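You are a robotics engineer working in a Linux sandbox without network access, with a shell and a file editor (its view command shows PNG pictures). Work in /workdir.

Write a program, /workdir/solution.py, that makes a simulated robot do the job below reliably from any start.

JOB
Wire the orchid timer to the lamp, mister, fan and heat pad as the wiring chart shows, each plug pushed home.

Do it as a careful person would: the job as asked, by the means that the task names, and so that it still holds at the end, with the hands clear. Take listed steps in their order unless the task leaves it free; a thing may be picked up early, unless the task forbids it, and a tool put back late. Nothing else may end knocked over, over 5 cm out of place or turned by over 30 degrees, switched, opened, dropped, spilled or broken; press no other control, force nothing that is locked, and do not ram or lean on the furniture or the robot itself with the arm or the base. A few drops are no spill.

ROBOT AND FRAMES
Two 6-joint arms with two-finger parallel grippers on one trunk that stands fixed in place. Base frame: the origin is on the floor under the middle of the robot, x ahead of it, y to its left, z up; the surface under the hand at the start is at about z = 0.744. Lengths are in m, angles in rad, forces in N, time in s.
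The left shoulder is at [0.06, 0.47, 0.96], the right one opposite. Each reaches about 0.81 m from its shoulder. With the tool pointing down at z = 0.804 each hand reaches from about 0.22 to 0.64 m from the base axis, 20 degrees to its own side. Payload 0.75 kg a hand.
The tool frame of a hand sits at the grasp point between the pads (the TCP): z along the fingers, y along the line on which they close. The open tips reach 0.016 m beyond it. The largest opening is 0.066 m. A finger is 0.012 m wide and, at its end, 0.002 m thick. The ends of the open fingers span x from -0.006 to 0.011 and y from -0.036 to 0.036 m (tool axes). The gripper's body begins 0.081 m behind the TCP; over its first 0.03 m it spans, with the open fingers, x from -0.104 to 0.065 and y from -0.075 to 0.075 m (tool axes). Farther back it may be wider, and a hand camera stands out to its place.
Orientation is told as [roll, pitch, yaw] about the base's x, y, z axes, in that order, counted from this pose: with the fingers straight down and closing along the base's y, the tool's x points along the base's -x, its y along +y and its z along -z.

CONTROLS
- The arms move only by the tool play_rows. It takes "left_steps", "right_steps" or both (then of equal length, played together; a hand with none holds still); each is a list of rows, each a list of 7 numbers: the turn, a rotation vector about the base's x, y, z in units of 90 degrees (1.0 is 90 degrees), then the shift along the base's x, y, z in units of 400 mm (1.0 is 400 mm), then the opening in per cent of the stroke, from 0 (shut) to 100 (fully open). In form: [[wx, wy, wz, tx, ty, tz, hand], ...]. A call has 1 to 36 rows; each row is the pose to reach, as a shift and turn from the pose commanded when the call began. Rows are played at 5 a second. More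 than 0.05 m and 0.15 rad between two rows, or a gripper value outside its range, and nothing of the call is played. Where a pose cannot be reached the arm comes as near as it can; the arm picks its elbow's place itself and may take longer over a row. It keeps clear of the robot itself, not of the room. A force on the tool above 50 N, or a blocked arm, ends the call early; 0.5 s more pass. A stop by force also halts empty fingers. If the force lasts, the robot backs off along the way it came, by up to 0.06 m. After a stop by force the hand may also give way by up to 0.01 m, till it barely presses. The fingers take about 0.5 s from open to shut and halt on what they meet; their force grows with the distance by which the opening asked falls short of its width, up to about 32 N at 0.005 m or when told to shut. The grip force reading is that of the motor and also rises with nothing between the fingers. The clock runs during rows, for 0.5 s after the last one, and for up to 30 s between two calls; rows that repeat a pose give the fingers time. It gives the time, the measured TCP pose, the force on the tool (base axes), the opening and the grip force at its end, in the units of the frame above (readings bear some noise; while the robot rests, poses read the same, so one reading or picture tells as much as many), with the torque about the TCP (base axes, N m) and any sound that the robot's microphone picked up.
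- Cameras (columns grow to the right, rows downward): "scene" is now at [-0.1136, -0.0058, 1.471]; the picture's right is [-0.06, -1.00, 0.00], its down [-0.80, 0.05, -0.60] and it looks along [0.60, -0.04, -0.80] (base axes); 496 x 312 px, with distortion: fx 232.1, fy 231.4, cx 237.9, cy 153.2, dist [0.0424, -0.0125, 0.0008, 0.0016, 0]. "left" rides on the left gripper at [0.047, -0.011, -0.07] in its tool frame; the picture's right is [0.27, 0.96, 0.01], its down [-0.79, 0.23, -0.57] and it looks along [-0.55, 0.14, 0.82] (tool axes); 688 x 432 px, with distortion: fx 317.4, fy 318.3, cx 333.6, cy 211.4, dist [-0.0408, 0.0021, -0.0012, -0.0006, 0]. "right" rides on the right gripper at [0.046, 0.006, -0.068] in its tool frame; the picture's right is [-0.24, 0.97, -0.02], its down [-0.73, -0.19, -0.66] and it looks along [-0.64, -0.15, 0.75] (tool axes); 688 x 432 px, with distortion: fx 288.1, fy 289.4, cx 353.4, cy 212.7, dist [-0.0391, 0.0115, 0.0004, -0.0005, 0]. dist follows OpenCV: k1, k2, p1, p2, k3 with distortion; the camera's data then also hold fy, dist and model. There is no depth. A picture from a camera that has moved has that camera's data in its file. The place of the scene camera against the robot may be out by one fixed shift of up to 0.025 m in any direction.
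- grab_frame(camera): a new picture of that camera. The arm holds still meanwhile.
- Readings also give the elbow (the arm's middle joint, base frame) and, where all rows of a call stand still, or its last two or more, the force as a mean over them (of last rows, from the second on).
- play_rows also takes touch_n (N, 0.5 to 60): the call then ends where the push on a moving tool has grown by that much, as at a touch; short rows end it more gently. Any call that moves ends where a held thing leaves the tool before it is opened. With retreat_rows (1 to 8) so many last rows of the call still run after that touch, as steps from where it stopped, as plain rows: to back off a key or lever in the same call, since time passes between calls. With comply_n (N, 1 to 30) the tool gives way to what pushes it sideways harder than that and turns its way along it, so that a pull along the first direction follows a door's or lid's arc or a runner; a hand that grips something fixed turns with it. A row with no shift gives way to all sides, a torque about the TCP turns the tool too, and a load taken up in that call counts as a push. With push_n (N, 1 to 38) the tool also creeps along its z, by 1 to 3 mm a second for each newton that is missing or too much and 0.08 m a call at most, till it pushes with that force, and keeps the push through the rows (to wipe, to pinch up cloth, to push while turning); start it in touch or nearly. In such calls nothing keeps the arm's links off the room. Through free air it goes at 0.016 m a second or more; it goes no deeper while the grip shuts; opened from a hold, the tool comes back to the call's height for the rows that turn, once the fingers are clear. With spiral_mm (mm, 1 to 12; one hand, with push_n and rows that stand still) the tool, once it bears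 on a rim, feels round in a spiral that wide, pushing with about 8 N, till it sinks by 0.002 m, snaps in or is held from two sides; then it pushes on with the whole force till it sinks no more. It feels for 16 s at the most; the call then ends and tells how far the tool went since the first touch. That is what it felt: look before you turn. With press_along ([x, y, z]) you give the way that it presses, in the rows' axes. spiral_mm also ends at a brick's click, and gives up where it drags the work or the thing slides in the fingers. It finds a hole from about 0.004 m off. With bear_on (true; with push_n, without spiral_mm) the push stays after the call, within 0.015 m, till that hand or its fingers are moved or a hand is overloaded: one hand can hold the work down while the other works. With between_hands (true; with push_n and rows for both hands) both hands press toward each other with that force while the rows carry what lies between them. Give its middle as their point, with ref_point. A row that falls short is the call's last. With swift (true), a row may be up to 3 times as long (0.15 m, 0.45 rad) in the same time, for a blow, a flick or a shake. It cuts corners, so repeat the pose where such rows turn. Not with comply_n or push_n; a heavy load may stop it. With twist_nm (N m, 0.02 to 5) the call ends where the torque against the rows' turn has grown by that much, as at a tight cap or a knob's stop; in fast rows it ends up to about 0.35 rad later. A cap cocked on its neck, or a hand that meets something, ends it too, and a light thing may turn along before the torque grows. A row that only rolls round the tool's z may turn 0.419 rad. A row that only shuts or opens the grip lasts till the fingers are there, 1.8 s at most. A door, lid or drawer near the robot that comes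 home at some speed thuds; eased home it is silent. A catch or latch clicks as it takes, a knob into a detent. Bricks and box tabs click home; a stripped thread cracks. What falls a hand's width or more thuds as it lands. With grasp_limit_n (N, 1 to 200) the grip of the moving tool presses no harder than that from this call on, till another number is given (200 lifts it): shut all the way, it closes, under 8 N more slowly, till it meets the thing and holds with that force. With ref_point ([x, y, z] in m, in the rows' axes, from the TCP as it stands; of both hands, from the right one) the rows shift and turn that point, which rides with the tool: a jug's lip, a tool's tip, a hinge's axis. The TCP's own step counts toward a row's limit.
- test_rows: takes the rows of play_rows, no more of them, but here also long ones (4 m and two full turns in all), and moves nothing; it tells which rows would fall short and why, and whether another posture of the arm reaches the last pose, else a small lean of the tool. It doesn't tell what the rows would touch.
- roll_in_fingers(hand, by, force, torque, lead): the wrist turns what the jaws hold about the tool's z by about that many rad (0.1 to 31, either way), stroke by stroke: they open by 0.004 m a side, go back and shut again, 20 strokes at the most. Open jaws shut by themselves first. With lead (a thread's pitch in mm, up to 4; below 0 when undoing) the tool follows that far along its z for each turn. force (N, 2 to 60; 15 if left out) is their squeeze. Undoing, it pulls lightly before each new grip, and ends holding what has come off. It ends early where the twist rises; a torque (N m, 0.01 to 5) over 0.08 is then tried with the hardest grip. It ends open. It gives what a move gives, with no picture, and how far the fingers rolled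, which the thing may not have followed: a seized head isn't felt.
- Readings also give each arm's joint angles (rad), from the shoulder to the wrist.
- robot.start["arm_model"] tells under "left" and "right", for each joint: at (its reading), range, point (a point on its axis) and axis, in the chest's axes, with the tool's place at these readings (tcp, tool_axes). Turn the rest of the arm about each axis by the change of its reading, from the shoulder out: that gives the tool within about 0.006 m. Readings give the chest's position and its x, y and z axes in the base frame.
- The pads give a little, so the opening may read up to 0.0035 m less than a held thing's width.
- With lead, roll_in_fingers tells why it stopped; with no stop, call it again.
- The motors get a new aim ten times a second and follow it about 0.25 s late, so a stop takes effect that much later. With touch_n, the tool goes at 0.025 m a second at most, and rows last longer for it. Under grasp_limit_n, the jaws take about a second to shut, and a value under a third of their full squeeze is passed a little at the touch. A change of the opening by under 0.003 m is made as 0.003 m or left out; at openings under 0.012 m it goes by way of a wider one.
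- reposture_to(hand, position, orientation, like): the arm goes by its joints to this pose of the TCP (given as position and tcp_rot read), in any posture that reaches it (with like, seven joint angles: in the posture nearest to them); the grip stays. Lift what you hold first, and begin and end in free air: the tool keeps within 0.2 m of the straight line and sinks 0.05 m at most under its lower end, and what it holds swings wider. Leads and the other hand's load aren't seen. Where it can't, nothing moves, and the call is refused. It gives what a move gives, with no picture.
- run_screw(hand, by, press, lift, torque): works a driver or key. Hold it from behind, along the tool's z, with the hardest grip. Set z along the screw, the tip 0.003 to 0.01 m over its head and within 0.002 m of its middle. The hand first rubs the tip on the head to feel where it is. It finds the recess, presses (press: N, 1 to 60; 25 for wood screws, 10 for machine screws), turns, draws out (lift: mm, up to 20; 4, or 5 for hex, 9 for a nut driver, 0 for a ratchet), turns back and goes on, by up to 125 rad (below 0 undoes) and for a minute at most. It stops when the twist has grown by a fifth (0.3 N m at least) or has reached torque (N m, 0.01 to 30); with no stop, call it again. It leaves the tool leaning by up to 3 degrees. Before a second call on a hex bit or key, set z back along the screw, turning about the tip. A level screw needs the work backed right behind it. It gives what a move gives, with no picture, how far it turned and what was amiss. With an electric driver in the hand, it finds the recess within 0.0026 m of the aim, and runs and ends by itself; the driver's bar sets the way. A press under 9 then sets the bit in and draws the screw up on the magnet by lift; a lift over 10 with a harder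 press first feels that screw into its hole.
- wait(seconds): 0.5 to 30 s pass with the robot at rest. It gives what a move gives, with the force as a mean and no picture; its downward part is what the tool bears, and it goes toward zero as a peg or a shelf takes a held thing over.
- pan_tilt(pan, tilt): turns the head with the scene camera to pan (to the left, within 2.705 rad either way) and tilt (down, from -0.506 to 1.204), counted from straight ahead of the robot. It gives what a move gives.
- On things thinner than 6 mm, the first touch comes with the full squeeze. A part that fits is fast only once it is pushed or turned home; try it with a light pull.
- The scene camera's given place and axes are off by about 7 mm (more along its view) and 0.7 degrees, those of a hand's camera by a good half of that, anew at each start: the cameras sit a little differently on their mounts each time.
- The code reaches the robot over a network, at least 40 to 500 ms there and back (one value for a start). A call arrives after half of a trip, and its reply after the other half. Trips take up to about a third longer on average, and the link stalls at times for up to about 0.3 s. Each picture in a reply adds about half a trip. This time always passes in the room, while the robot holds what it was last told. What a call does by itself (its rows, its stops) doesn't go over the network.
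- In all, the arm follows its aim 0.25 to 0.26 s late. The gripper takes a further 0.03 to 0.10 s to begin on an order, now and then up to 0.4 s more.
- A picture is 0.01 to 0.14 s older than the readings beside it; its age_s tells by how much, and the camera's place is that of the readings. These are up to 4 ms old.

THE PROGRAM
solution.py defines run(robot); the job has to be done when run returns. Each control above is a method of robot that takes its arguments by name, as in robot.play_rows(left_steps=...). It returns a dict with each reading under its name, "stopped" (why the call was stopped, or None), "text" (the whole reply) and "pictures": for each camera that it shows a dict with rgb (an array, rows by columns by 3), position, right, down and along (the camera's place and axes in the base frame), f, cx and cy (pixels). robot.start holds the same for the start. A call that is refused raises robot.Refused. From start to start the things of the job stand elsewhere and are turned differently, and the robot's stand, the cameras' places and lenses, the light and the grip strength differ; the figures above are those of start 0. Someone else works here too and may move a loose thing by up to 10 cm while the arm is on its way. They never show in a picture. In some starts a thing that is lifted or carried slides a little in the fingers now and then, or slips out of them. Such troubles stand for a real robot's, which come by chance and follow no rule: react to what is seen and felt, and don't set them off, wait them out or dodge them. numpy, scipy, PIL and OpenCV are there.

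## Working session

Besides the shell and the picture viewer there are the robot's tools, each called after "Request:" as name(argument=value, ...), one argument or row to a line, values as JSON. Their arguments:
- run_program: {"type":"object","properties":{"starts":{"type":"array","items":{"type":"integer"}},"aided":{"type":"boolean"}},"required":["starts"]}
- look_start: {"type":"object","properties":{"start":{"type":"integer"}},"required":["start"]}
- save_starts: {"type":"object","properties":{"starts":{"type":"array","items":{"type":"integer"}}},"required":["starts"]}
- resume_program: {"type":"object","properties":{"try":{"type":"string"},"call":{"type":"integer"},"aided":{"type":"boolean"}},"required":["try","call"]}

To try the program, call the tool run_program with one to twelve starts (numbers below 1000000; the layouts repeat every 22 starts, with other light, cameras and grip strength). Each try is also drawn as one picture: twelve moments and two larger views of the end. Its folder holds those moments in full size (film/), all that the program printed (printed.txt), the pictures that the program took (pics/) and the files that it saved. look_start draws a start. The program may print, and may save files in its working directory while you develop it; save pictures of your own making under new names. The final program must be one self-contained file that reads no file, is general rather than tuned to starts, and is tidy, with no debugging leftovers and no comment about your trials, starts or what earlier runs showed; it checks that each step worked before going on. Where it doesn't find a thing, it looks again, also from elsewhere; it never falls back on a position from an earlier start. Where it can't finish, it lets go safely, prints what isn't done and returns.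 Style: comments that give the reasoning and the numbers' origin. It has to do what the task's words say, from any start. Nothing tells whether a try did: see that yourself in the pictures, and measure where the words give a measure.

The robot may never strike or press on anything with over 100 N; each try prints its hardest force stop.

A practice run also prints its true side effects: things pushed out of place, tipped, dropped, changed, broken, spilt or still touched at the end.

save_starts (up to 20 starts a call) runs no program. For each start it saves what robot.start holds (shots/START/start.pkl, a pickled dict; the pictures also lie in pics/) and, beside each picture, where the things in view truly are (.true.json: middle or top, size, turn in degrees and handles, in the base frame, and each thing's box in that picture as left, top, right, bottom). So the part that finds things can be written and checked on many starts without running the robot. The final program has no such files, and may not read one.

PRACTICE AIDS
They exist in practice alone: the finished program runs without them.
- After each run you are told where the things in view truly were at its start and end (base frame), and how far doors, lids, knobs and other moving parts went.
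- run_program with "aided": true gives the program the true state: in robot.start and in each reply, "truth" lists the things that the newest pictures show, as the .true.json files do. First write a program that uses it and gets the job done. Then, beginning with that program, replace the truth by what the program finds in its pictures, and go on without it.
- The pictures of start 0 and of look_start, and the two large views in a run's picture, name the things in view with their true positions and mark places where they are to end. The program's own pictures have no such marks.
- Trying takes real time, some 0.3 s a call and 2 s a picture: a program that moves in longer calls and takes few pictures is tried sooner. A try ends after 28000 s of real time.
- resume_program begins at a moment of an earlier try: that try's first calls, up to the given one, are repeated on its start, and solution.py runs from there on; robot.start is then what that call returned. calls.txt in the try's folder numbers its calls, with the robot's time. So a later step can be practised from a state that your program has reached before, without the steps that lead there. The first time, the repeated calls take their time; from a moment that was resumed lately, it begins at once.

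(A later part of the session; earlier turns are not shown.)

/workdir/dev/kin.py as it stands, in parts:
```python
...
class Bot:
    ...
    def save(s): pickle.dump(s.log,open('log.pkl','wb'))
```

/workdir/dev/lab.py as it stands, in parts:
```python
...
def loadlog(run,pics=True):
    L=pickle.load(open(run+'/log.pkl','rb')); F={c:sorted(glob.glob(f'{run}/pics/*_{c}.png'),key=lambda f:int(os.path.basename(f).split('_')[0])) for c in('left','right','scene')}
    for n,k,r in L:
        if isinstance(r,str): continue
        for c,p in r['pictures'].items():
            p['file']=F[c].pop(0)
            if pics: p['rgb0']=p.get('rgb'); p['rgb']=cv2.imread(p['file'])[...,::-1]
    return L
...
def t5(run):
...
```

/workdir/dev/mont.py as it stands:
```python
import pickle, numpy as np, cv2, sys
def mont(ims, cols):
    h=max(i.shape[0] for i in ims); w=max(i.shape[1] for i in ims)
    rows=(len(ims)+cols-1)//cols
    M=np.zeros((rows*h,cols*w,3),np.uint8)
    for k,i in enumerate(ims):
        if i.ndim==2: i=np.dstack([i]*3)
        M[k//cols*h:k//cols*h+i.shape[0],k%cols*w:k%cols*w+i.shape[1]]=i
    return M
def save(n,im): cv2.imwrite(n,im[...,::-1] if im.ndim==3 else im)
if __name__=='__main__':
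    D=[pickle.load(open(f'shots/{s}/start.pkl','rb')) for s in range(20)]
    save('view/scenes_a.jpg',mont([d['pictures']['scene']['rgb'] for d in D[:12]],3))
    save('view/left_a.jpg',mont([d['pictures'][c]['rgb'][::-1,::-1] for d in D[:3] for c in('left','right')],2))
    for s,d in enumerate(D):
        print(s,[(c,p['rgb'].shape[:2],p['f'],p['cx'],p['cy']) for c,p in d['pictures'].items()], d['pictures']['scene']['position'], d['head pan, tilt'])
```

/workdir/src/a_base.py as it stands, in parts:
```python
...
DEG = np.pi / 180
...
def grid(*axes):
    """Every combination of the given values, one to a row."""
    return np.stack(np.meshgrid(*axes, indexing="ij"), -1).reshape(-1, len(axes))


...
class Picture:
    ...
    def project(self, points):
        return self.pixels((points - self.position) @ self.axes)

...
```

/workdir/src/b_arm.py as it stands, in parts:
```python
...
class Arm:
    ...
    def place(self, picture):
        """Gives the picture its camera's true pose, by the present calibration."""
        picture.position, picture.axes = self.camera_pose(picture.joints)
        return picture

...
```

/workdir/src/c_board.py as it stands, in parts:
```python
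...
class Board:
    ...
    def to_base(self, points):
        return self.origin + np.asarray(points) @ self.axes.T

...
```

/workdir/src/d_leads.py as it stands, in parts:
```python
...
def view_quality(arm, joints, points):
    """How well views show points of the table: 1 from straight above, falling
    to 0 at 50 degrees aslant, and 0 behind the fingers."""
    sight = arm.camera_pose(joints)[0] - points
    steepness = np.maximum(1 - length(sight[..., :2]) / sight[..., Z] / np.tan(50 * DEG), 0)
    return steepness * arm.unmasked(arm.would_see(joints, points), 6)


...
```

```bash
cd /workdir && cat src/c_board.py src/c_chart.py
```

```text
# ---------------------------------------------------------------- the board

# The board's frame: the origin lies amid the timer's four ports, x runs into
# the ports, y to the left along their row, and z up.
PORTS = grid([0], [0.32, 0.185, 0.057, 0.019, -0.019, -0.057, -0.185, -0.32], [0])
TIMER_PORTS = (2, 3, 4, 5)
UNIT_PORTS = (0, 1, 6, 7)
PORT_HEIGHT = 0.035  # over the table
TABLE_GUESS = 0.74  # the task's figure, good to about a centimetre


class Board:
    """The board that carries the timer and the units: its pose, the timer's size
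    against the nominal one, and how far the outer units' faces are set back."""

    def __init__(self, x, y, z, heading, scale=1.0, setback=0.002):
        self.values = np.array([x, y, z, heading, scale, setback])
        self.origin, self.heading, self.axes = self.values[:3], heading, turn(Z, heading)
        self.scale, self.ports = scale, PORTS.copy()
        self.ports[TIMER_PORTS, Y] *= scale
        self.ports[(0, -1), X] = setback

    def to_base(self, points):
        return self.origin + np.asarray(points) @ self.axes.T

    def to_board(self, points):
        return (points - self.origin) @ self.axes

    def well_clear(self, position, axes):
        """Whether the whole hand is well above the leads, and either short of the
        units or higher than the lamp, the tallest of them (0.225 over the ports)."""
        corners = self.to_board(position[..., None, :] + apply(axes[..., None, :, :], HAND_CORNERS))
        lowest = corners[..., Z].min(-1)
        return (lowest > 0.05) & ((corners[..., X].max(-1) < -0.02) | (lowest > 0.255))


def find_board(picture):
    """The board's rough pose from the scene camera, or None. It is where five
    white housings stand on a coloured base with the green panel in the middle:
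    white is richer in blue than any wood, and only the panel is more green than red."""
    sides = np.r_[grid(PORTS[UNIT_PORTS, 1], [-0.025, -0.012, 0.012, 0.025]).sum(1), -0.07, -0.038, 0, 0.038, 0.07]
    white = grid([0], sides, [-0.010, 0.006])
    gaps = np.outer([-1, 1], [0.100, 0.115, 0.130, 0.240, 0.252, 0.265]).ravel()
    base = np.vstack([grid([-0.012], sides, [-0.022]), grid([0, 0.015], gaps, [-0.018])])
    panel = grid([0.02, 0.042, 0.064], np.linspace(-0.066, 0.066, 7), [0.031])
    red, green, blue = np.log(blur(picture.rgb, 0.8) + 10).transpose(2, 0, 1)

    def cues(shifts, heading):
        def mean(image, points):
            return sample(image, picture.project(shifts[:, None] + points @ turn(Z, heading).T)).mean(1)
        return np.array([mean(blue, white) - mean(blue, base), mean(green - red, panel) - mean(green - red, white)])

    def best(shifts, headings):
        found = np.array([cues(shifts, heading) for heading in headings])
        score = np.prod(np.maximum(found, 0), 1)
        i, j = np.unravel_index(score.argmax(), score.shape)
        return shifts[j], headings[i], found[i, :, j]

    everywhere = grid(np.arange(0.38, 0.75, 0.012), np.arange(-0.3, 0.3, 0.012), [TABLE_GUESS + PORT_HEIGHT])
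    origin, heading, _ = best(everywhere, np.arange(-30, 31, 2.5) * DEG)
    near = np.arange(-0.012, 0.0121, 0.002)
    origin, heading, found = best(origin + grid(near, near, [0]), heading + np.arange(-2.5, 2.6, 0.5) * DEG)
    return Board(*origin, heading) if found.min() > 0.07 else None


def hole_candidates(picture, board):
    """Dark spots of a port's size (6.5 mm) on a plain, bright ground, as points
    of the plane of the housings' faces, in the board's frame."""
    ups, sides = np.arange(-0.12, 0.12, 0.001), np.arange(-0.42, 0.42, 0.001)
    plane = grid([0], sides, ups).reshape(len(sides), len(ups), 3)
    pixels = picture.project(board.to_base(plane))
    face = blur(sample(picture.value, pixels), 1.0)
    level = np.log(face + 5)
    around = np.arange(0, 360, 20) * DEG
    ring = np.array([np.roll(level, (round(7.5 * np.cos(a)), round(7.5 * np.sin(a))), (0, 1)) for a in around])
    score = ring.min(0) - level - np.ptp(ring, axis=0)
    peaks = (score > 0.1) & (score == ndimage.maximum_filter(score, 9)) & picture.inside(pixels, 8)
    window = grid(range(-6, 7), range(-6, 7))
    window = window[length(window) < 6.2]
    spots = []
    for peak in np.argwhere(peaks[9:-9, 9:-9]) + 9:
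        cells = tuple((peak + window).T)
        weight = np.maximum(0.7 * face[cells].max() + 0.3 * face[cells].min() - face[cells], 0)
        spots.append(weight @ plane[cells] / weight.sum())
    return np.reshape(spots, (-1, 3))


def match_timer(spots):
    """The timer's ports among the spots, known by being four in an even row of
    about the right pitch and direction. Returns {port: spot}."""
    best_miss, best = 0.003, {}
    for first, last in itertools.permutations(spots, 2):
        if length(first - last - (PORTS[TIMER_PORTS[0]] - PORTS[TIMER_PORTS[-1]])) < 0.035:
            miss = length(np.linspace(first, last, 4)[:, None] - spots)
            if miss.min(1).max() < best_miss and abs(first + last)[Y] < 0.2:
                best_miss, best = miss.min(1).max(), dict(zip(TIMER_PORTS, spots[miss.argmin(1)]))
    return best


def match_nearest(spots, ports, slack):
    """For each port, the nearest spot within slack of where it should be."""
    return {port: min(spots, key=lambda spot: length(spot - place)) for port, place in enumerate(ports)
            if np.any(length(spots - place) < slack)}


class Calibration:
    """Fits the board's pose and the errors of both arms to all sightings of the
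    ports. An arm's true pose is that of its read joints plus fixed offsets, and
    its camera sits a little off the place that is given for it."""

    # Spreads before any sighting, after the task's account of the errors: the
    # wrist joints are the ones that are degrees off. The camera's shift is
    # already known from where the fingers show in its pictures.
    BOARD_SPREAD = np.array([0.03, 0.03, 0.01, 0.05, 0.04, 0.002])
    ARM_SPREAD = np.repeat([0.015, 0.06, 0.0005, 0.005], 3)
    PIXEL_SPREAD = 0.3

    def __init__(self, board, arms):
        self.board, self.arms = board, arms
        self.rough = board.values
        self.sightings = {arm: [] for arm in arms}

    def fit(self, arm, pictures):
        """Calibrates the arm from these pictures, first by the timer's ports,
        then by all. Returns in how many of the pictures ports were found."""
        for slack in (None, 0.015, 0.004):
            self.sightings[arm], used = [], 0
            for picture in pictures:
                spots = hole_candidates(arm.place(picture), self.board)
                found = match_nearest(spots, self.board.ports, slack) if slack else match_timer(spots)
                self.sightings[arm] += [(picture.joints, port, picture.project(self.board.to_base(spot)))
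                                        for port, spot in found.items()]
                used += len(found) >= 2
            if not used:
                break
            self.solve()
        return used

    def misfit(self, arm, board, errors):
        if not self.sightings[arm]:
            return np.zeros((0, 2))
        joints, ports, pixels = map(np.array, zip(*self.sightings[arm]))
        return arm.would_see(joints, board.to_base(board.ports[ports]), errors) - pixels

    def solve(self):
        spread = np.r_[self.BOARD_SPREAD, self.ARM_SPREAD, self.ARM_SPREAD]
        prior = np.concatenate([self.rough] + [np.r_[np.zeros(6), arm.camera_shift, np.zeros(3)] for arm in self.arms])

        def unpack(scaled):
            values = prior + spread * scaled
            return Board(*values[:6]), values[6:].reshape(2, -1)

        def residuals(scaled):
            board, errors = unpack(scaled)
            miss = np.vstack([self.misfit(arm, board, e) for arm, e in zip(self.arms, errors)]) / self.PIXEL_SPREAD
            # Large misses count by their root, so that a stray spot does little harm.
            return np.r_[scaled, (miss / (1 + (miss / 2) ** 2) ** 0.25).ravel()]

        now = np.concatenate([self.board.values] + [arm.errors for arm in self.arms])
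        self.board, errors = unpack(optimize.least_squares(residuals, (now - prior) / spread, method="lm").x)
        for arm, e in zip(self.arms, errors):
            arm.errors = e

    def telling_views(self, arm, taken, count):
        """Postures, as read, whose views of the ports would add most to the
        postures taken so far (they raise the determinant of the fit's information most)."""
        board = self.board
        options = grid(np.array([-40, -15, 15, 40]) * DEG + board.heading, np.array([-5, 12, 30]) * DEG,
                       np.array([-10, 12, 32]) * DEG * arm.side, [0.2, 0.27, 0.34],
                       np.array([0, 0.07, 0.14, 0.21]) * arm.side, [-0.45, -0.15])
        axes = hand_axes(*options[:, :3].T)
        camera_axes = axes @ arm.mount_axes
        ray = camera_axes[..., 2] + options[:, 5:] * camera_axes[..., 1]
        target = board.origin + options[:, 4:5] * board.axes[:, 1]
        position = target - options[:, 3:4] * ray / length(ray)[:, None] - axes @ arm.mount_position
        joints = arm.joints_for(position, axes)
        joints = np.vstack([joints[board.well_clear(position, axes) & comfortable(joints)]] + taken)

        def pixels(change):
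            moved = Board(*(board.values + change[:6]))
            return arm.would_see(joints[:, None], moved.to_base(moved.ports), arm.errors + change[6:])

        spread = np.r_[self.BOARD_SPREAD, self.ARM_SPREAD]
        plain = pixels(0 * spread)
        sight = PORTS - board.to_board(arm.camera_pose(joints)[0])[:, None]
        # A port is usable if it is clear of the fingers and at least 3 pixels across its narrow way.
        narrow = 0.0065 * arm.lens.focal[0] * sight[..., X] / length(sight) ** 2
        usable = arm.unmasked(plain, 15 if self.sightings[arm] else 30) & (narrow > 3)
        slopes = np.stack([(pixels(0.01 * change) - plain) / 0.01 for change in np.diag(spread)], -1)
        gains = np.einsum("np,npki,npkj->nij", usable / self.PIXEL_SPREAD ** 2, slopes, slopes)
        open_options = np.flatnonzero(usable[:len(joints) - len(taken), TIMER_PORTS].all(1) if not self.sightings[arm]
                                      else usable[:len(joints) - len(taken)].sum(1) >= 2)
        known = np.eye(len(spread)) + gains[len(joints) - len(taken):].sum(0)
        chosen = []
        while len(chosen) < count and len(open_options):
            best = open_options[np.linalg.slogdet(known + gains[open_options])[1].argmax()]
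            open_options = open_options[open_options != best]
            known += gains[best]
            chosen.append(joints[best])
        return chosen


def board_solids(board):
    """Points, 5 mm apart, on those sides of the board and its units that a hand may meet."""
    def span(low, high):
        return np.linspace(low, high, int((high - low) / 0.005) + 2)

    def disc(radius):
        points = grid(span(-radius, radius), span(-radius, radius), [0])
        return points[length(points) <= radius]

    parts = [grid([-0.012], span(-0.37, 0.37), [-0.028, -0.019])]
    for middle, half in [(0, 0.083)] + [(side, 0.036) for side in PORTS[UNIT_PORTS, Y]]:
        parts.append(grid([0], span(middle - half, middle + half), [-0.01, 0.01, 0.032]))
    parts += [grid([0.05], [0.32], span(0.03, 0.22)), disc(0.045) + [0.05, 0.28, 0.21],  # the lamp's stem and head
              disc(0.03) + [0.04, 0.185, 0.105], disc(0.008) + [0.04, 0.185, 0.125],  # the mister's lid and nozzle
              disc(0.045)[:, ::-1] + [0.04, -0.185, 0.075]]  # the fan
    return board.to_base(np.vstack(parts))


# ---------------------------------------------------------------- the chart

def chart_view(arm, board):
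    """The posture that has the place behind the timer, where the chart stands, farthest from the fingers."""
    options = grid(np.arange(-45, 46, 7.5) * DEG + board.heading, np.arange(20, 61, 5) * DEG, np.arange(-30, 31, 15) * DEG,
                   [-0.2, -0.12], np.array([0, 0.08, 0.16]) * arm.side, [0.26, 0.32])
    axes, position = hand_axes(*options[:, :3].T), board.to_base(options[:, 3:])
    joints = arm.joints_for(position, axes)
    joints = joints[comfortable(joints) & board.well_clear(position, axes)]
    diagram = board.to_base(grid([0.23], np.linspace(-0.22, 0.22, 9), [-0.03, 0.11]))
    return joints[sample(arm.free_view, arm.would_see(joints[:, None], diagram)).min(1).argmax()]


def read_chart(picture, board):
    """The pairs of ports, as (timer's, unit's), that the chart joins, or None if
    it is not legible. The chart has a dot for each port, in the ports' own order;
    a line runs down from one dot, across, and up to the other."""
    # Straighten the card, which leans back by 20 degrees, at 2 mm a pixel.
    ups, sides = np.meshgrid(np.arange(0.28, -0.04, -0.002), np.arange(0.36, -0.36, -0.002), indexing="ij")
    card = board.to_base(np.dstack([0.2 + 0.35 * ups, sides, 0.94 * ups - PORT_HEIGHT]))
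    red = blur(sample(picture.rgb[..., 0].astype(np.float32), picture.project(card)), 0.6)
    ink = 1 - (red + 5) / (np.minimum(cv2.morphologyEx(red, cv2.MORPH_CLOSE, np.ones((11, 11), np.uint8)),
                                      cv2.medianBlur(red.astype(np.uint8), 19)) + 5)
    blots, lines = blur(ndimage.minimum_filter(ink, 3), 1), ndimage.maximum_filter(ink, 3)

    # The dots: eight blots in a row, each with a line below it and blank paper between the lines.
    spacing = np.array([-1, -0.70, -0.365, -0.12, 0.12, 0.365, 0.70, 1])
    peaks = np.argwhere((blots == ndimage.maximum_filter(blots, 7)) & (blots > 0.1))[:, ::-1]
    first, last = peaks[grid(range(len(peaks)), range(len(peaks))).T.astype(int)]
    likely = np.all(abs(last - first - [185, 0]) < [60, 25], 1)
    if not likely.any():
        return None
    shares = (spacing + np.outer(np.linspace(-0.06, 0.06, 9), 1 - spacing ** 2) + 1) / 2
    rows = (first[likely, None, None] + shares[..., None] * (last - first)[likely, None, None]).reshape(-1, 8, 2)
    fit = 2 * sample(blots, rows).mean(1)
    between = np.hstack([rows[:, :-1] + share * np.diff(rows, axis=1) for share in (0.3, 0.7)])
    fit += np.mean([np.minimum(sample(lines, rows + [0, below]), 0.3) for below in (12, 18)], (0, 2))
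    fit -= np.max([sample(lines, between + [0, below]) for below in (13, 16, 19)], 0).mean(1)
    dots = rows[fit.argmax()]

    def joined(a, b):
        """The ink on the faintest stretch of the best such line between two dots."""
        depth, slant_a, slant_b, sag = grid(range(17, 75), *[np.linspace(-0.12, 0.12, 5)] * 2, [-2, 0, 2]).T
        corners = np.broadcast_arrays(a, a + np.c_[slant_a * depth, depth], b + np.c_[slant_b * depth, depth + sag], b)
        return np.min([np.percentile(sample(lines, np.linspace(start, end, 24)), 10, axis=0)
                       for start, end in zip(corners, corners[1:])], 0).max()

    table = np.array([[joined(dots[timer], dots[unit]) for unit in UNIT_PORTS] for timer in TIMER_PORTS])
    timers, units = optimize.linear_sum_assignment(-table)
    faintest = table[timers, units].min()
    table[timers, units] = 0
    if faintest < max(0.08, 1.7 * table.max()):
        return None
    return [(TIMER_PORTS[timer], UNIT_PORTS[unit]) for timer, unit in zip(timers, units)]
```

```bash
cd /workdir && cat src/d_leads.py; cat dev/t5.py dev/lab.py dev/hook.py dev/build.py
```

```text
# ---------------------------------------------------------------- the leads

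# A plug's frame: the origin in the middle of its square body, x toward the pin, z up.
# The sizes are nominal; the plugs grow and shrink with the timer.
BODY = np.array([0.0128, 0.0066, 0.0066])  # half sizes
PIN_TIP, TAIL = 0.0226, -0.0226  # the ends of the pin and of the cable's sleeve
CABLE_LENGTH = 0.392  # from sleeve to sleeve, the same for all four leads
TABLE_EDGE = -0.325  # the near edge, in the board's x


class Plug:
    """A plug that lies on the table or, if it has a port, sits in it."""

    def __init__(self, centre, heading, port=None, doubt=0.0):
        self.centre, self.heading, self.port, self.doubt = np.array(centre), heading, port, doubt
        self.mate = None  # the plug at the other end of its lead
        self.certainty = 0.0  # by how much the leads would fit worse without that pairing
        self.cable = np.zeros((0, 3))  # points along the lead, from this end on

    def to_base(self, local):
        return self.centre + np.asarray(local) @ turn(Z, self.heading).T

    def to_plug(self, points):
        return (points - self.centre) @ turn(Z, self.heading)

    def rules_out(self, centres):
        """Whether a plug with its middle there would have to pass through this one."""
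        return length(self.to_plug(centres)[..., :2] / [0.027, 0.0115]) < 1


def plug_scores(picture, dark, centres, headings, scale):
    """How much the picture looks like a plug lying at each of these poses: dark
    inside the outline of body and sleeve, bright outside it and beyond the pin."""
    half = BODY * scale
    rim = np.vstack([grid(np.linspace(-0.8, 0.8, 5), [-1, 1], [0]), grid([1], [-0.7, -0.5, 0.5, 0.7], [0]),
                     grid([-1], [-0.85, 0.85], [0])])
    outward = np.trunc(rim)
    sleeve = grid(np.linspace(TAIL + 0.005, TAIL - 0.007, 4), [0], [-0.001]) * scale
    axes = turn(Z, headings)[:, None]
    # A face turned toward the camera ends at its lower edge, one turned away at its upper edge.
    facing = (unapply(axes, (picture.position - centres)[:, None]) - rim * half) * outward
    edge = rim * half - np.sign(facing.sum(-1))[..., None] * half * UP

    def darkness(local):
        return np.clip(sample(dark, picture.project(centres[:, None] + apply(axes, local))), 0.15, 0.9).mean(1)

    body = darkness(edge - 0.0015 * outward) - darkness(edge + 0.0018 * outward)
    cable = darkness(sleeve) - darkness(np.vstack([sleeve + [0, 0.006, 0], sleeve - [0, 0.006, 0], sleeve[2:] * [-1, 1, 1]]))
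    return 0.75 * body + 0.25 * cable - np.maximum(0.7 - darkness(grid([-0.6, 0, 0.6], [-0.4, 0.4], [0]) * half), 0)


def colourfulness(rgb):
    return np.ptp(rgb, axis=-1) / (np.max(rgb, -1) + 10.0)


def find_plugs(picture, dark, centres, scale):
    """The plugs that the picture shows with their middles near the given points, as (score, plug)."""
    centres = centres[sample(dark, picture.project(centres)) > 0.5]
    headings = np.tile(np.arange(0, 360, 12) * DEG, len(centres))
    centres = np.repeat(centres, 30, 0)
    scores = plug_scores(picture, dark, centres, headings, scale)
    nudges = grid(*[np.linspace(-0.0018, 0.0018, 7)] * 2, [0], np.arange(-10, 11, 2) * DEG)
    found = []
    while len(scores) and scores.max() > 0.17:
        tried = np.r_[centres[scores.argmax()], headings[scores.argmax()]] + nudges
        fine = plug_scores(picture, dark, tried[:, :3], tried[:, 3], scale)
        plug = Plug(tried[fine.argmax(), :3], wrap(tried[fine.argmax(), 3]))
        scores[plug.rules_out(centres)] = 0
        patch = cv2.getRectSubPix(picture.rgb, (5, 5), tuple(picture.project(plug.centre)))
        if colourfulness(patch.mean((0, 1))) < 0.42:
            found.append((fine.max(), plug))
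    return found


def view_quality(arm, joints, points):
    """How well views show points of the table: 1 from straight above, falling
    to 0 at 50 degrees aslant, and 0 behind the fingers."""
    sight = arm.camera_pose(joints)[0] - points
    steepness = np.maximum(1 - length(sight[..., :2]) / sight[..., Z] / np.tan(50 * DEG), 0)
    return steepness * arm.unmasked(arm.would_see(joints, points), 6)


def survey_views(arms, board):
    """Few views from above that together show the table before the board, as (arm, joints)."""
    cells = board.to_base(grid(np.arange(-0.36, -0.015, 0.02), np.arange(-0.48, 0.49, 0.02), [-PORT_HEIGHT]))
    views, qualities = [], []
    for arm in arms:
        options = grid(np.array([-60, -30, 0, 30, 60]) * DEG, np.array([-30, -15, 0]) * DEG,
                       np.array([0, 15, 30]) * DEG * arm.side, [0.24, 0.32, 0.40],
                       np.arange(-0.05, 0.5, 0.1) * arm.side, [board.origin[Z] + 0.31])
        axes = hand_axes(*options[:, :3].T)
        position = options[:, 3:] - axes @ arm.mount_position
        joints = arm.joints_for(position, axes)
        joints = joints[comfortable(joints) & board.well_clear(position, axes)]
        views += [(arm, posture) for posture in joints]
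        qualities.append(np.minimum(view_quality(arm, joints[:, None], cells) / 0.3, 1))
    qualities = np.vstack(qualities)
    chosen, covered = [], np.zeros(len(cells))
    while True:
        gains = np.maximum(qualities - covered, 0).sum(1)
        if gains.max() < 3:
            return [views[i] for i in sorted(chosen)]
        chosen.append(gains.argmax())
        covered = np.maximum(covered, qualities[chosen[-1]])


def first_few(keys, count):
    """The indices, in order, of the first few rows of each kind; rows are of a kind if they round alike."""
    kinds = np.round(keys).astype(np.int64) @ 4096 ** np.arange(keys.shape[1])
    order = np.argsort(kinds, kind="stable")
    rank = np.arange(len(kinds)) - np.searchsorted(kinds[order], kinds[order])
    return np.sort(order[rank < count])


class Survey:
    """The plugs and the run of the leads, from pictures taken from above."""

    CELL, LEVEL, STEP = 0.0015, 0.003, 0.005
    CORNER = np.array([-0.40, -0.54, -PORT_HEIGHT - 0.003])  # of the mapped space, in the board's frame
    SHAPE = (15, 290, 720)  # levels, and cells along the board's x and y

    def __init__(self, board, views, seated):
        self.board = board
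        self.cells = board.to_base(self.CORNER + self.CELL * grid(range(self.SHAPE[1]), range(self.SHAPE[2]), [0]))
        self.cells = self.cells.reshape(self.SHAPE[1:] + (3,))
        darks = [arm.darkness(picture, 0.35) for arm, picture in views]
        qualities = np.array([view_quality(arm, picture.joints, self.cells) for arm, picture in views], np.float32)
        pictures = [picture for _, picture in views]
        self.dark = self.fill_space(pictures, darks, qualities)
        self.plugs = seated + self.loose_plugs(pictures, darks, qualities, seated)[:13 - len(seated)]
        self.clutter = self.other_things(pictures, qualities)

    def fill_space(self, pictures, darks, qualities):
        """Darkness in the space over the table. A cable that hangs in the air shows
        at different places in different views; they agree at its true height."""
        total, weight = np.zeros(self.SHAPE, np.float32), np.zeros(self.SHAPE, np.float32)
        for picture, dark, quality in zip(pictures, darks, qualities):
            flat = np.dstack([np.clip(sample(dark, picture.project(self.cells)), 0, 1) * quality ** 2, quality ** 2])
            x, y, z = self.board.to_board(picture.position) - self.CORNER
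            for level in range(self.SHAPE[0]):
                # Seen from the camera, a higher level is the lowest one shrunk about the point under it.
                shrink = level * self.LEVEL / z
                change = np.array([[1 - shrink, 0, shrink * y / self.CELL], [0, 1 - shrink, shrink * x / self.CELL]])
                lifted = cv2.warpAffine(flat, change, self.SHAPE[:0:-1])
                total[level] += lifted[..., 0]
                weight[level] += lifted[..., 1]
        # Over the table's edge and under the robot's platform a cable may or may not be.
        unknown = (self.board.to_board(self.cells)[..., X] < TABLE_EDGE) | (self.cells[..., X] < 0.15) | (weight[2] < 1e-6)
        dark = total / np.maximum(weight, 1e-6)
        dark[:, unknown] = np.outer(np.arange(self.SHAPE[0]) == 2, np.clip(dark[2, unknown], 0.6, 0.75))
        return dark

    def loose_plugs(self, pictures, darks, qualities, seated):
        """What may be plugs on the table, the likeliest first. Each is judged in the best view of it."""
        found = []
        best_view = ndimage.minimum_filter(qualities, (1, 25, 25)) + 0.01 * qualities
        best_view = np.where(best_view.max(0) > 0, best_view.argmax(0), -1)
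        depth = self.board.to_board(self.cells)[..., X]
        middles = self.cells + (0.003 + BODY[Z]) * UP
        for index, (picture, dark) in enumerate(zip(pictures, darks)):
            thick = ndimage.distance_transform_edt(sample(dark, picture.project(middles)) > 0.5) * self.CELL > 0.0044
            places = middles[thick & (best_view == index) & (depth > TABLE_EDGE) & (depth < 0)]
            found += [(score, plug) for score, plug in find_plugs(picture, dark, places, self.board.scale)
                      if all(length(picture.project(plug.centre) - picture.project(other.centre)) > 9 for other in seated)]
        plugs = []
        for score, plug in sorted(found, key=lambda item: -item[0]):
            if not any(other.rules_out(plug.centre) for other in plugs):
                plug.doubt = 40 * max(0.45 - score, 0)
                plugs.append(plug)
        return plugs

    def other_things(self, pictures, qualities):
        """Points of whatever is much redder or greener than the table."""
        cells, best = self.cells[::3, ::3] + 0.015 * UP, qualities[:, ::3, ::3]
        depth = self.board.to_board(cells)[..., X]
        odd = np.zeros(cells.shape[:2], bool)
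        for index, picture in enumerate(pictures):
            red, green, _ = np.log(blur(picture.rgb, 1.5) + 25).transpose(2, 0, 1)
            hue = sample(red - green, picture.project(cells))
            table = (best[index] > 0) & (depth > TABLE_EDGE) & (depth < -0.02)
            odd |= table & (best.argmax(0) == index) & (abs(hue - np.median(hue[table])) > 0.45)
        return cells[odd]

    def trace(self, plug):
        """Follows the cable from a plug along all smooth dark ways at once.
        Returns {other plug: (cost, points)} for the best way to each plug reached."""
        turns, climbs = grid(np.arange(-4, 5) * 0.075, [-1, 0, 1]).T
        cell = np.array([self.CELL, self.CELL, self.LEVEL])
        others = [other for other in self.plugs if other is not plug]
        tails = self.board.to_board(np.array([end.to_base([TAIL * self.board.scale, 0, 0]) for end in [plug] + others]))
        arrivals = np.array([other.heading for other in others]) - self.board.heading
        points, heading, cost = tails[:1], np.array([plug.heading - self.board.heading + np.pi]), np.zeros(1)
        history, ways = [(points, [0])], {}
        for step in range(1, int(1.06 * CABLE_LENGTH / self.STEP)):
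            parent = np.repeat(np.arange(len(cost)), len(turns))
            heading = (heading[:, None] + turns).ravel()
            points = points[parent] + np.c_[self.STEP * np.cos(heading), self.STEP * np.sin(heading),
                                            self.LEVEL * np.tile(climbs, len(cost))]
            index = (points - self.CORNER) / cell
            dark = ndimage.map_coordinates(self.dark, index.T[[Z, X, Y]], order=1)
            cost = (cost[:, None] + 12 * turns ** 2 + 0.15 * abs(climbs)).ravel() + 6 * np.maximum(0.9 - dark, 0) ** 2
            # Keep the cheapest of like states, and a few states at each place, so that side branches live on.
            keep = np.argsort(cost)[:np.count_nonzero(cost < cost.min() + 14)]
            keep = keep[first_few(np.c_[index[keep], heading[keep] / 0.1], 1)]
            keep = keep[first_few(np.c_[points[keep, :2] / 0.008, heading[keep] / 0.6], 10)][:1500]
            points, heading, cost = points[keep], heading[keep], cost[keep]
            history.append((points, parent[keep]))
            if step * self.STEP < 0.9 * CABLE_LENGTH:
                continue
            rest = unapply(turn(Z, heading)[:, None], tails[1:] - points[:, None])
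            total = (cost[:, None] + (rest[..., Y] / 0.003) ** 2 + 4 * wrap(arrivals - heading[:, None]) ** 2
                     + 0.15 * abs(rest[..., Z]) / self.LEVEL + ((step * self.STEP + rest[..., X] - CABLE_LENGTH) / 0.005) ** 2)
            total[length(rest[..., :2]) > 0.006] = np.inf
            for other, state, least in zip(others, total.argmin(0), total.min(0)):
                if least < ways.get(other, [np.inf])[0]:
                    way = []
                    for earlier, parents in reversed(history):
                        way.append(earlier[state])
                        state = parents[state]
                    ways[other] = least, self.board.to_base(way[::-1])
        return ways

    def pair_up(self, earlier):
        """Settles which plugs share a lead, and drops what turns out to be no plug.
        Pairs among the earlier plugs that still lie where they did are favoured."""
        ways = {plug: self.trace(plug) for plug in self.plugs} if len(self.plugs) > 1 else {}
        same = {plug: old for plug in self.plugs for old in earlier
                if length(plug.centre - old.centre) < 0.008 and abs(wrap(plug.heading - old.heading)) < 25 * DEG}
        leads = []
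        for a, b in itertools.combinations(self.plugs, 2):
            forth, back = ways[a].get(b, (np.inf, None)), ways[b].get(a, (np.inf, None))
            cost = min(forth[0], back[0]) + a.doubt + b.doubt - 70
            if a in same and b in same and same[a].mate is same[b]:
                cost -= min(same[a].certainty, 12) / 2
            if cost < 0:
                leads.append((cost, a, b, forth[1] if forth[0] <= back[0] else back[1][::-1]))
        choices = [(0, [], set())]
        for index, (cost, a, b, _) in enumerate(leads):
            choices += [(total + cost, chosen + [index], ends | {a, b}) for total, chosen, ends in choices
                        if len(chosen) < len(TIMER_PORTS) and not ends & {a, b}]
        least, best, ends = min(choices, key=lambda choice: choice[0])
        for index in best:
            _, a, b, cable = leads[index]
            a.mate, b.mate, a.cable, b.cable = b, a, cable, cable[::-1]
            a.certainty = b.certainty = min(total for total, chosen, _ in choices if index not in chosen) - least
            a.cost = b.cost = _ + 70  #DEV
        strays = [plug for plug in self.plugs if plug not in ends and plug.doubt < 4]
        self.plugs = [plug for plug in self.plugs
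                      if plug in ends or plug.port is not None or plug in strays[:len(PORTS) - len(ends)]]


def run(robot):
    import pickle
    arms=[Arm(robot,n) for n in('left','right')]
    for arm in arms: arm.anchor(); arm.park()
    cal=Calibration(find_board(Picture(robot.grab_frame(camera='scene')['pictures']['scene'])),arms); out={'cal':{},'survey':[],'chart':[]}
    for arm in arms:
        P=[]
        for k in range(4):
            for q in cal.telling_views(arm,[p.joints for p in P],3): arm.go(q); P.append(arm.look())
            arm.find_fingers(P); n=cal.fit(arm,P)
            if n>=5: break
        print(arm.name,n,len(P),(arm.errors*1e3).round(),np.percentile(length(cal.misfit(arm,cal.board,arm.errors)),[50,100]).round(2),round(arm.glare,2)); out['cal'][arm.name]=[p.call for p in P]
        arm.go(chart_view(arm,cal.board)); out['chart'].append((arm.name,arm.look().call)); arm.park()
    V=survey_views(arms,cal.board); print(len(V),cal.board.origin,cal.board.heading/DEG)
    for arm in arms:
        for a,q in V:
            if a is arm: arm.go(q); out['survey'].append((arm.name,arm.look().call))
        arm.park()
    out['moves']=MOVES; pickle.dump(out,open('out.pkl','wb'))
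import sys,os,glob,pickle,json,time; sys.path.insert(0,'/workdir/dev')
for _f in sorted(glob.glob('/workdir/src/*.py')): exec(compile(open(_f).read(),_f,'exec'))
from mont import mont,save
np.set_printoptions(suppress=True,linewidth=200,precision=4)
LOG=[0]
def loadlog(run,pics=True):
    L=pickle.load(open(run+'/log.pkl','rb')); F={c:sorted(glob.glob(f'{run}/pics/*_{c}.png'),key=lambda f:int(os.path.basename(f).split('_')[0])) for c in('left','right','scene')}
    for n,k,r in L:
        if isinstance(r,str): continue
        for c,p in r['pictures'].items():
            p['file']=F[c].pop(0)
            if pics: p['rgb0']=p.get('rgb'); p['rgb']=cv2.imread(p['file'])[...,::-1]
    return L
class End(BaseException): pass
class Replay:
    class Refused(Exception): pass
    def __init__(s,run,upto=None): s.L=loadlog(run); s.start=s.L[0][2]; s.i=0; s.upto=upto or len(s.L)
    def __getattr__(s,n):
        def f(**k):
            s.i+=1; LOG[:]=[s.i]
            if s.i>=s.upto or s.L[s.i][0]!=n: raise End(s.i)
            r=s.L[s.i][2]
            if isinstance(r,str): raise s.Refused(r)
            return r
        return f
def t5(run):
    R=Replay(run); o=pickle.load(open(run+'/out.pkl','rb')); arms=[Arm(R,n) for n in('left','right')]; A={a.name:a for a in arms}
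    def look(n,i): R.i=i-1; return A[n].look()
    o['scene']=Picture([r for n,k,r in R.L if k.get('camera')=='scene'][0]['pictures']['scene'])
    cal=Calibration(find_board(o['scene']),arms)
    for a in arms: P=o['cal'][a.name]=[look(a.name,i) for i in o['cal'][a.name]]; a.find_fingers(P); cal.fit(a,P)
    for k in('survey','chart'): o[k]=[(A[n],look(n,i)) for n,i in o[k]]
    T={}
    for n,k,r in R.L:
        for t in r.get('truth',[]):
            if t['name']=='barrel plug' and all(length(np.array(c)-t['centre'])>.006 for c in T): T[tuple(t['centre'])]=t
    o['plugs']=list(T.values()); o['pairs']={(t[1]['centre'][1],t[2]['centre'][1]) for n,k,r in R.L for L in [r.get('truth',[])] for t in zip(L,L[1:],L[2:]) if [x['name'] for x in t]==['black lead','barrel plug','barrel plug']}
    return R,arms,cal,o
def draw(S,k=1.):
    im=np.dstack([(255-S.dark.max(0)*120).astype(np.uint8)]*3); b=S.board; px=lambda P:((b.to_board(P)-S.CORNER)[:,1::-1]/S.CELL).round().astype(np.int32); done=set(); col=iter([(255,0,0),(0,160,0),(0,0,255),(200,0,200)]+[(0,0,0)]*9)
    for u in px(S.clutter): cv2.circle(im,tuple(map(int,u)),1,(255,150,0))
    for p in S.plugs:
        if p in done: continue
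        c=next(col); done|={p,p.mate}
        if p.mate: cv2.polylines(im,[px(p.cable)],False,c)
        for e in filter(None,(p,p.mate)): cv2.polylines(im,[px(e.to_base([[-.013,.007,0],[.013,.007,0],[.023,0,0],[.013,-.007,0],[-.013,-.007,0]]))],True,c)
    return cv2.resize(np.ascontiguousarray(im[::-1,::-1][:255]),None,fx=k,fy=k,interpolation=cv2.INTER_AREA)


_run=run
def run(robot):
    import pickle,traceback
    np.set_printoptions(suppress=True,linewidth=200,precision=4)
    def slim(r): return dict(r,pictures={c:{k:v for k,v in p.items() if k!='rgb'} for c,p in r['pictures'].items()})
    log=[('start',{},slim(robot.start))]
    class Rec:
        start=robot.start; Refused=robot.Refused
        def __getattr__(s,n):
            def f(**k):
                try: r=getattr(robot,n)(**k)
                except robot.Refused as e: log.append((n,k,str(e))); raise
                log.append((n,k,slim(r))); LOG[:]=[len(log)-1]; return r
            return f
    try: _run(Rec())
    except Exception: traceback.print_exc(); print(traceback.format_exc())
    finally: pickle.dump(log,open('log.pkl','wb'))
LOG=[0]
import sys,glob,re
def source(dev=True):
    s=''.join(open(f).read() for f in sorted(glob.glob('/workdir/src/*.py')))
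    return s if dev else ''.join(l for l in s.splitlines(True) if not l.rstrip().endswith('#DEV'))
if __name__=='__main__':
    if sys.argv[1:]==['final']: s=source(False)
    else: s=source()+''.join(open(f).read() for f in sys.argv[1:])+open('/workdir/dev/hook.py').read()
    compile(s,'s','exec'); open('/workdir/solution.py','w').write(s); print(s.count('\n'),'lines')
```

```bash
cd /workdir && cat dev/t4.py; ls dev runs; ls runs/008*
```

```text
def jac(h,q,off=np.zeros(3)):
    p,R,pts,ax=fk(h,q,True); return np.vstack([np.cross(ax,p+R@off-pts).T,ax.T])
DQ={'right':np.array([-.9,-3.3,1.4,30.7,-8.5,-.4])/1e3,'left':np.array([3.3,5.1,-10.5,-38.9,54,-107.3])/1e3}
BAND=np.array([3,16,5.5,1.5,2,2])/1e3
KJ=np.array([80,290,260,90,135,30.])
class B2(Bot):
    mid={h:np.array([0,-10,-15,0,0,0])/1e3 for h in SIDE}
    def q(s,h): return ik(h,*s.pose(h))
    def true(s,h): return fk(h,s.q(h)+DQ[h])
    def qrows(s,h,Q,**k):
        q0=s.q(h); r=s.play(h,[fk(h,q) for q in Q],**k); q=s.q(h); lag=ik(h,*s.cmd[h])-q
        return r,q-q0,lag
    def move(s,h,p,R,tol=.0008,tries=5,step=.02,**k):
        qt=ik(h,p,R)-DQ[h]
        for i in range(tries):
            q=s.q(h); e=qt-q; pt,Rt=s.true(h); err=np.linalg.norm(pt-p)
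            if i and err<tol: break
            sg=np.clip(e/.0015,-1,1)
            n=int(min(34,max(2,np.ceil(1.5*max(err/step,abs(e).max()/.08)))))
            t=np.arange(1,n+1)/n; t=t*t*(3-2*t)
            r,d,lag=s.qrows(h,[q+e*a+s.mid[h]+sg*BAND for a in t],tag='move%d'%i,**k)
            s.mid[h]=s.mid[h]+.6*(np.where(abs(d)>.002,lag-np.sign(d)*BAND,np.clip(s.mid[h],lag-BAND,lag+BAND))-s.mid[h])
            print('  move',i,((s.true(h)[0]-p)*1e3).round(1),(e*1e3).round(1),(d*1e3).round(1),(lag*1e3).round(1))
def near(r,p): return min([t for t in r['truth'] if t['name']=='barrel plug'],key=lambda t:np.linalg.norm(t['centre']-p))
def run(robot):
    np.set_printoptions(suppress=True,linewidth=200,precision=4)
    b=B2(robot)
    try:
        for h in SIDE:
            p=np.array([.30,.40*SIDE[h],1.05]); b.goq(h,p,ori(0)); r=b.call('reposture_to',hand=h,position=p.tolist(),orientation=[0,0,0],like=b.last[h+'_joint angles']); print(r['text']); b.cmd[h]=(p,ori(0))
        for h,at,hole,lean,tilt in[('right',(.449,-.316),[0.4891,-0.3119,0.7801],-10,15),('right',(.467,-.181),[0.5018,-0.185,0.7803],-10,15),('right',(.407,-.399),[0.4768,-0.4467,0.7799],0,10),('right',(.415,-.078),[0.5136,-0.0703,0.7803],-20,15),('left',(.478,.04),[0.5262,0.0567,0.7805],20,15),('left',(.449,.222),[0.5418,0.1911,0.7806],10,15)]:
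            t=near(b.pic('scene'),np.r_[at,.75]); yaw=t['yaw']-90; c=np.array(t['centre'])+[-.001,.004,0]; c[2]=.7507; R=ori(tilt,yaw); d=rz(np.radians(yaw))[:,0]
            G=np.array([.002,0,.0085])
            tcp=c-d*.002-R@G
            b.move(h,tcp+[0,0,.08],R,tries=1,g=50)
            b.move(h,tcp+[0,0,.02],R,tries=1)
            b.move(h,tcp,R,tol=.0015); b.pic(h,'open')
            p,Rt=b.true(h); off=Rt.T@(c+d*.023-p); off[1]=0
            r=b.play(h,[b.cmd[h]]*3,g=0); print('grip',r[h+'_width'],r[h+'_finger_force'])
            b.move(h,tcp+[-.02,0,.05],R,tries=1)
            R=ori(tilt,-5.8,lean); B=rz(np.radians(-5.8)); f=B[:,0]; hole=np.array(hole)
            b.move(h,hole-f*.03-R@off+[0,0,.01],R,tries=1)
            b.move(h,hole-f*.015-R@off,R,tries=2); r=b.pic(h,'front')
            b.move(h,hole-f*.003-R@off,R); print(near(b.last,hole),b.q(h))
            I=np.zeros(3)
            for F in [0,0,1,2,4,6,8,10,12,14,17,20,23,26,29]:
                p,Rt=b.true(h); e=(p+Rt@off-hole)@B; q=b.q(h)
                qd=ik(h,hole+f*(e[0]+.002)-R@off,R)-DQ[h]
                if F: I[1:]-=e[1:]*[300,500]
                c=qd+b.mid[h]+np.clip((qd-q)/.002,-1,1)*BAND+jac(h,q,off)[:3].T@(B@(I+[F,0,0]))/KJ
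                r,dq,lag=b.qrows(h,[(c+ik(h,*b.cmd[h]))/2,c],tag='push'); p,Rt=b.true(h)
                print('push',F,((p+Rt@off-hole)@B*1e3).round(1),(r[h+'_ft_force']@B).round(),I.round(1)[1:],(lag*1e3).round(),[near(r,hole)[k] for k in('centre','yaw','tilt')])
                if 'click' in r['text'] or r['stopped'] or np.linalg.norm(e[1:])>.006: break
            b.pic(h,'in')
            b.line(h,*fk(h,b.q(h)+b.mid[h])); b.play(h,[b.cmd[h]]*3,g=45)
            b.move(h,p+[-.01,0,.06],Rt,tries=1); r=b.pic(h,'after'); print(near(r,hole))
            b.goq(h,[.30,.40*SIDE[h],1.05],ori(0),g=100)
    finally: b.save()
dev:
ba.py
board0.pkl
build.py
c1.py
c2.py
c3.py
c4.py
c5.py
c6.py
fing.py
fing2.py
fiterr.py
geo.py
holes0.py
hook.py
kin.py
lab.py
lib0.py
m2.py
m3.py
m4.py
m5.py
m6.py
mont.py
stiff.py
stiff2.py
t2.py
t3.py
t4.py
t5.pkl
t5.py

runs:
002_start1
004_start0
005_start0
005_start22
006_start0
007_start0
007_start3
007_start7
008_start0
009_start1
009_start8
009_start9
010_start10
010_start13
010_start14
010_start18
010_start2
010_start21
010_start3
010_start4
010_start5
010_start6
calls.txt
film
film.png
log.pkl
pics
printed.txt
solution.py
```

```bash
cd /workdir && cat > dev/v1.py <<'E'
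exec(open('dev/lab.py').read())
L=loadlog('runs/008_start0')
ims=[]
for i,e in enumerate(L):
    print(i,e[0] if isinstance(e,tuple) else e) if i<0 else None
E
python3 - <<'E'
import pickle,glob
L=pickle.load(open('/workdir/runs/008_start0/log.pkl','rb'))
print(type(L),len(L)); 
e=L[5]; print(type(e), e.keys() if isinstance(e,dict) else [type(x) for x in e])
print(sorted(glob.glob('/workdir/runs/008_start0/pics/*.png')))
E
cat dev/mont.py; cat dev/c4.py; cat dev/c3.py
```

```text
<class 'list'> 245
<class 'tuple'> [<class 'str'>, <class 'dict'>, <class 'dict'>]
['/workdir/runs/008_start0/pics/000_left.png', '/workdir/runs/008_start0/pics/000_right.png', '/workdir/runs/008_start0/pics/000_scene.png', '/workdir/runs/008_start0/pics/006_scene.png', '/workdir/runs/008_start0/pics/016_right.png', '/workdir/runs/008_start0/pics/024_right.png', '/workdir/runs/008_start0/pics/049_right.png', '/workdir/runs/008_start0/pics/054_right.png', '/workdir/runs/008_start0/pics/056_scene.png', '/workdir/runs/008_start0/pics/066_right.png', '/workdir/runs/008_start0/pics/073_right.png', '/workdir/runs/008_start0/pics/098_right.png', '/workdir/runs/008_start0/pics/103_right.png', '/workdir/runs/008_start0/pics/106_scene.png', '/workdir/runs/008_start0/pics/115_right.png', '/workdir/runs/008_start0/pics/122_right.png', '/workdir/runs/008_start0/pics/146_right.png', '/workdir/runs/008_start0/pics/151_right.png', '/workdir/runs/008_start0/pics/153_scene.png', '/workdir/runs/008_start0/pics/162_right.png', '/workdir/runs/008_start0/pics/169_right.png', '/workdir/runs/008_start0/pics/191_right.png', '/workdir/runs/008_start0/pics/195_right.png', '/workdir/runs/008_start0/pics/198_scene.png', '/workdir/runs/008_start0/pics/207_left.png', '/workdir/runs/008_start0/pics/213_left.png', '/workdir/runs/008_start0/pics/234_left.png',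 '/workdir/runs/008_start0/pics/238_left.png', '/workdir/runs/008_start0/pics/241_scene.png', '/workdir/runs/008_start0/pics/249_left.png', '/workdir/runs/008_start0/pics/256_left.png', '/workdir/runs/008_start0/pics/275_left.png', '/workdir/runs/008_start0/pics/280_left.png']
import pickle, numpy as np, cv2, sys
def mont(ims, cols):
    h=max(i.shape[0] for i in ims); w=max(i.shape[1] for i in ims)
    rows=(len(ims)+cols-1)//cols
    M=np.zeros((rows*h,cols*w,3),np.uint8)
    for k,i in enumerate(ims):
        if i.ndim==2: i=np.dstack([i]*3)
        M[k//cols*h:k//cols*h+i.shape[0],k%cols*w:k%cols*w+i.shape[1]]=i
    return M
def save(n,im): cv2.imwrite(n,im[...,::-1] if im.ndim==3 else im)
if __name__=='__main__':
    D=[pickle.load(open(f'shots/{s}/start.pkl','rb')) for s in range(20)]
    save('view/scenes_a.jpg',mont([d['pictures']['scene']['rgb'] for d in D[:12]],3))
    save('view/left_a.jpg',mont([d['pictures'][c]['rgb'][::-1,::-1] for d in D[:3] for c in('left','right')],2))
    for s,d in enumerate(D):
        print(s,[(c,p['rgb'].shape[:2],p['f'],p['cx'],p['cy']) for c,p in d['pictures'].items()], d['pictures']['scene']['position'], d['head pan, tilt'])
exec(open('dev/lab.py').read())
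C=pickle.load(open('dev/t5.pkl','rb')); ims=[]; LSD=float(sys.argv[1])
for s,(arms,cal,o) in C.items():
    b=cal.board; t=time.time(); S=Survey(b,[(a,a.place(p)) for a,p in o['survey']],[]); t1=time.time(); db=[round(float(p.doubt),1) for p in S.plugs]; S.pair_up([]); T=o['plugs']
    idx={p:int(np.argmin([length(p.centre-t['centre']) for t in T])) for p in S.plugs}
    print(s,'t%.1f %.1f'%(t1-t,time.time()-t1),db[5:],'err %.1f %.0f'%(max(length((p.centre-T[i]['centre'])[:2]) for p,i in idx.items())*1e3,max(abs(wrap(p.heading-(T[i]['yaw']-90)*DEG)) for p,i in idx.items())/DEG),
      [('' if min(abs(np.sort(pr)-np.sort([T[idx[e]]['centre'][1] for e in(p,p.mate)])).max() for pr in o['pairs'])<.004 else 'WRONG ')+'%.0f c%.0f m%.1f'%((length(np.diff(np.vstack([p.cable[:-1],p.mate.to_base([TAIL*b.scale,0,0])])[1:,:2],axis=0)).sum()+length((p.cable[1]-p.to_base([TAIL*b.scale,0,0]))[:2]))*1e3,p.cost,p.certainty) for p in S.plugs if p.mate and idx[p]<idx[p.mate]],round(b.scale,3))
    ims.append(draw(S,.72))
save('view/a.png',mont(ims,3))
exec(open('dev/lab.py').read())
ims=[]; C={}
for run in sorted(glob.glob('runs/009*')+glob.glob('runs/010*')):
    R,arms,cal,o=t5(run); b=cal.board
    for a in arms: a.robot=None
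    C[int(run.split('start')[1])]=(arms,cal,o)
    xs,ys=np.arange(.0,-.44,-.002),np.arange(.52,-.52,-.002); G=b.to_base(grid(xs,ys,[-.032])).reshape(len(xs),len(ys),3)
    Q=np.array([view_quality(a,p.joints,G) for a,p in o['survey']]); I=np.array([cv2.remap(p.rgb,a.place(p).project(G).astype(np.float32),None,1) for a,p in o['survey']])
    im=np.take_along_axis(I,Q.argmax(0)[None,...,None],0)[0].copy(); im[Q.max(0)==0]=(0,0,255); cv2.putText(im,run[9:],(5,210),0,.5,(255,0,0)); ims.append(im)
    print(run,len(o['plugs']),round(b.origin[2]-np.median([p['foot_top_z'][0] for p in o['plugs']]),4),b.values[4:],o['plugs'][0]['size'])
pickle.dump(C,open('dev/t5.pkl','wb'))
save('view/a.png',mont(ims,3))
```

View /workdir/start0/pics/000_scene.png

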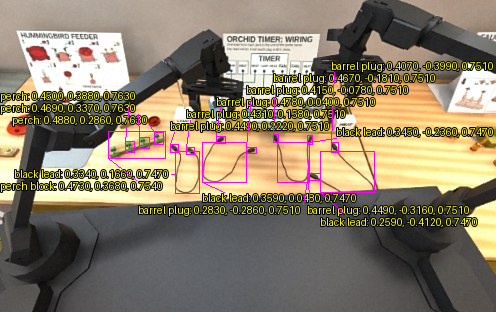

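```bash
cd /workdir && cat > dev/c7.py <<'E'
exec(open('dev/lab.py').read())
C=pickle.load(open('dev/t5.pkl','rb')); ims=[]
for s,(arms,cal,o) in C.items():
    b=cal.board
    xs,ys=np.arange(.02,-.40,-.002),np.arange(.52,-.52,-.002); G=b.to_base(grid(xs,ys,[-.032])).reshape(len(xs),len(ys),3)
    Q=np.array([view_quality(a,p.joints,G) for a,p in o['survey']]); I=np.array([cv2.remap(p.rgb,a.place(p).project(G).astype(np.float32),None,1) for a,p in o['survey']])
    im=np.take_along_axis(I,Q.argmax(0)[None,...,None],0)[0].copy(); im[Q.max(0)==0]=(0,0,255); cv2.putText(im,'%d o%.2f %.2f h%.0f'%(s,*b.origin[:2],b.heading/DEG),(5,205),0,.5,(255,255,0)); ims.append(im)
save('view/a.png',mont(ims[:12],3))
E
python3 dev/c7.py
```

```text
(no output)
```

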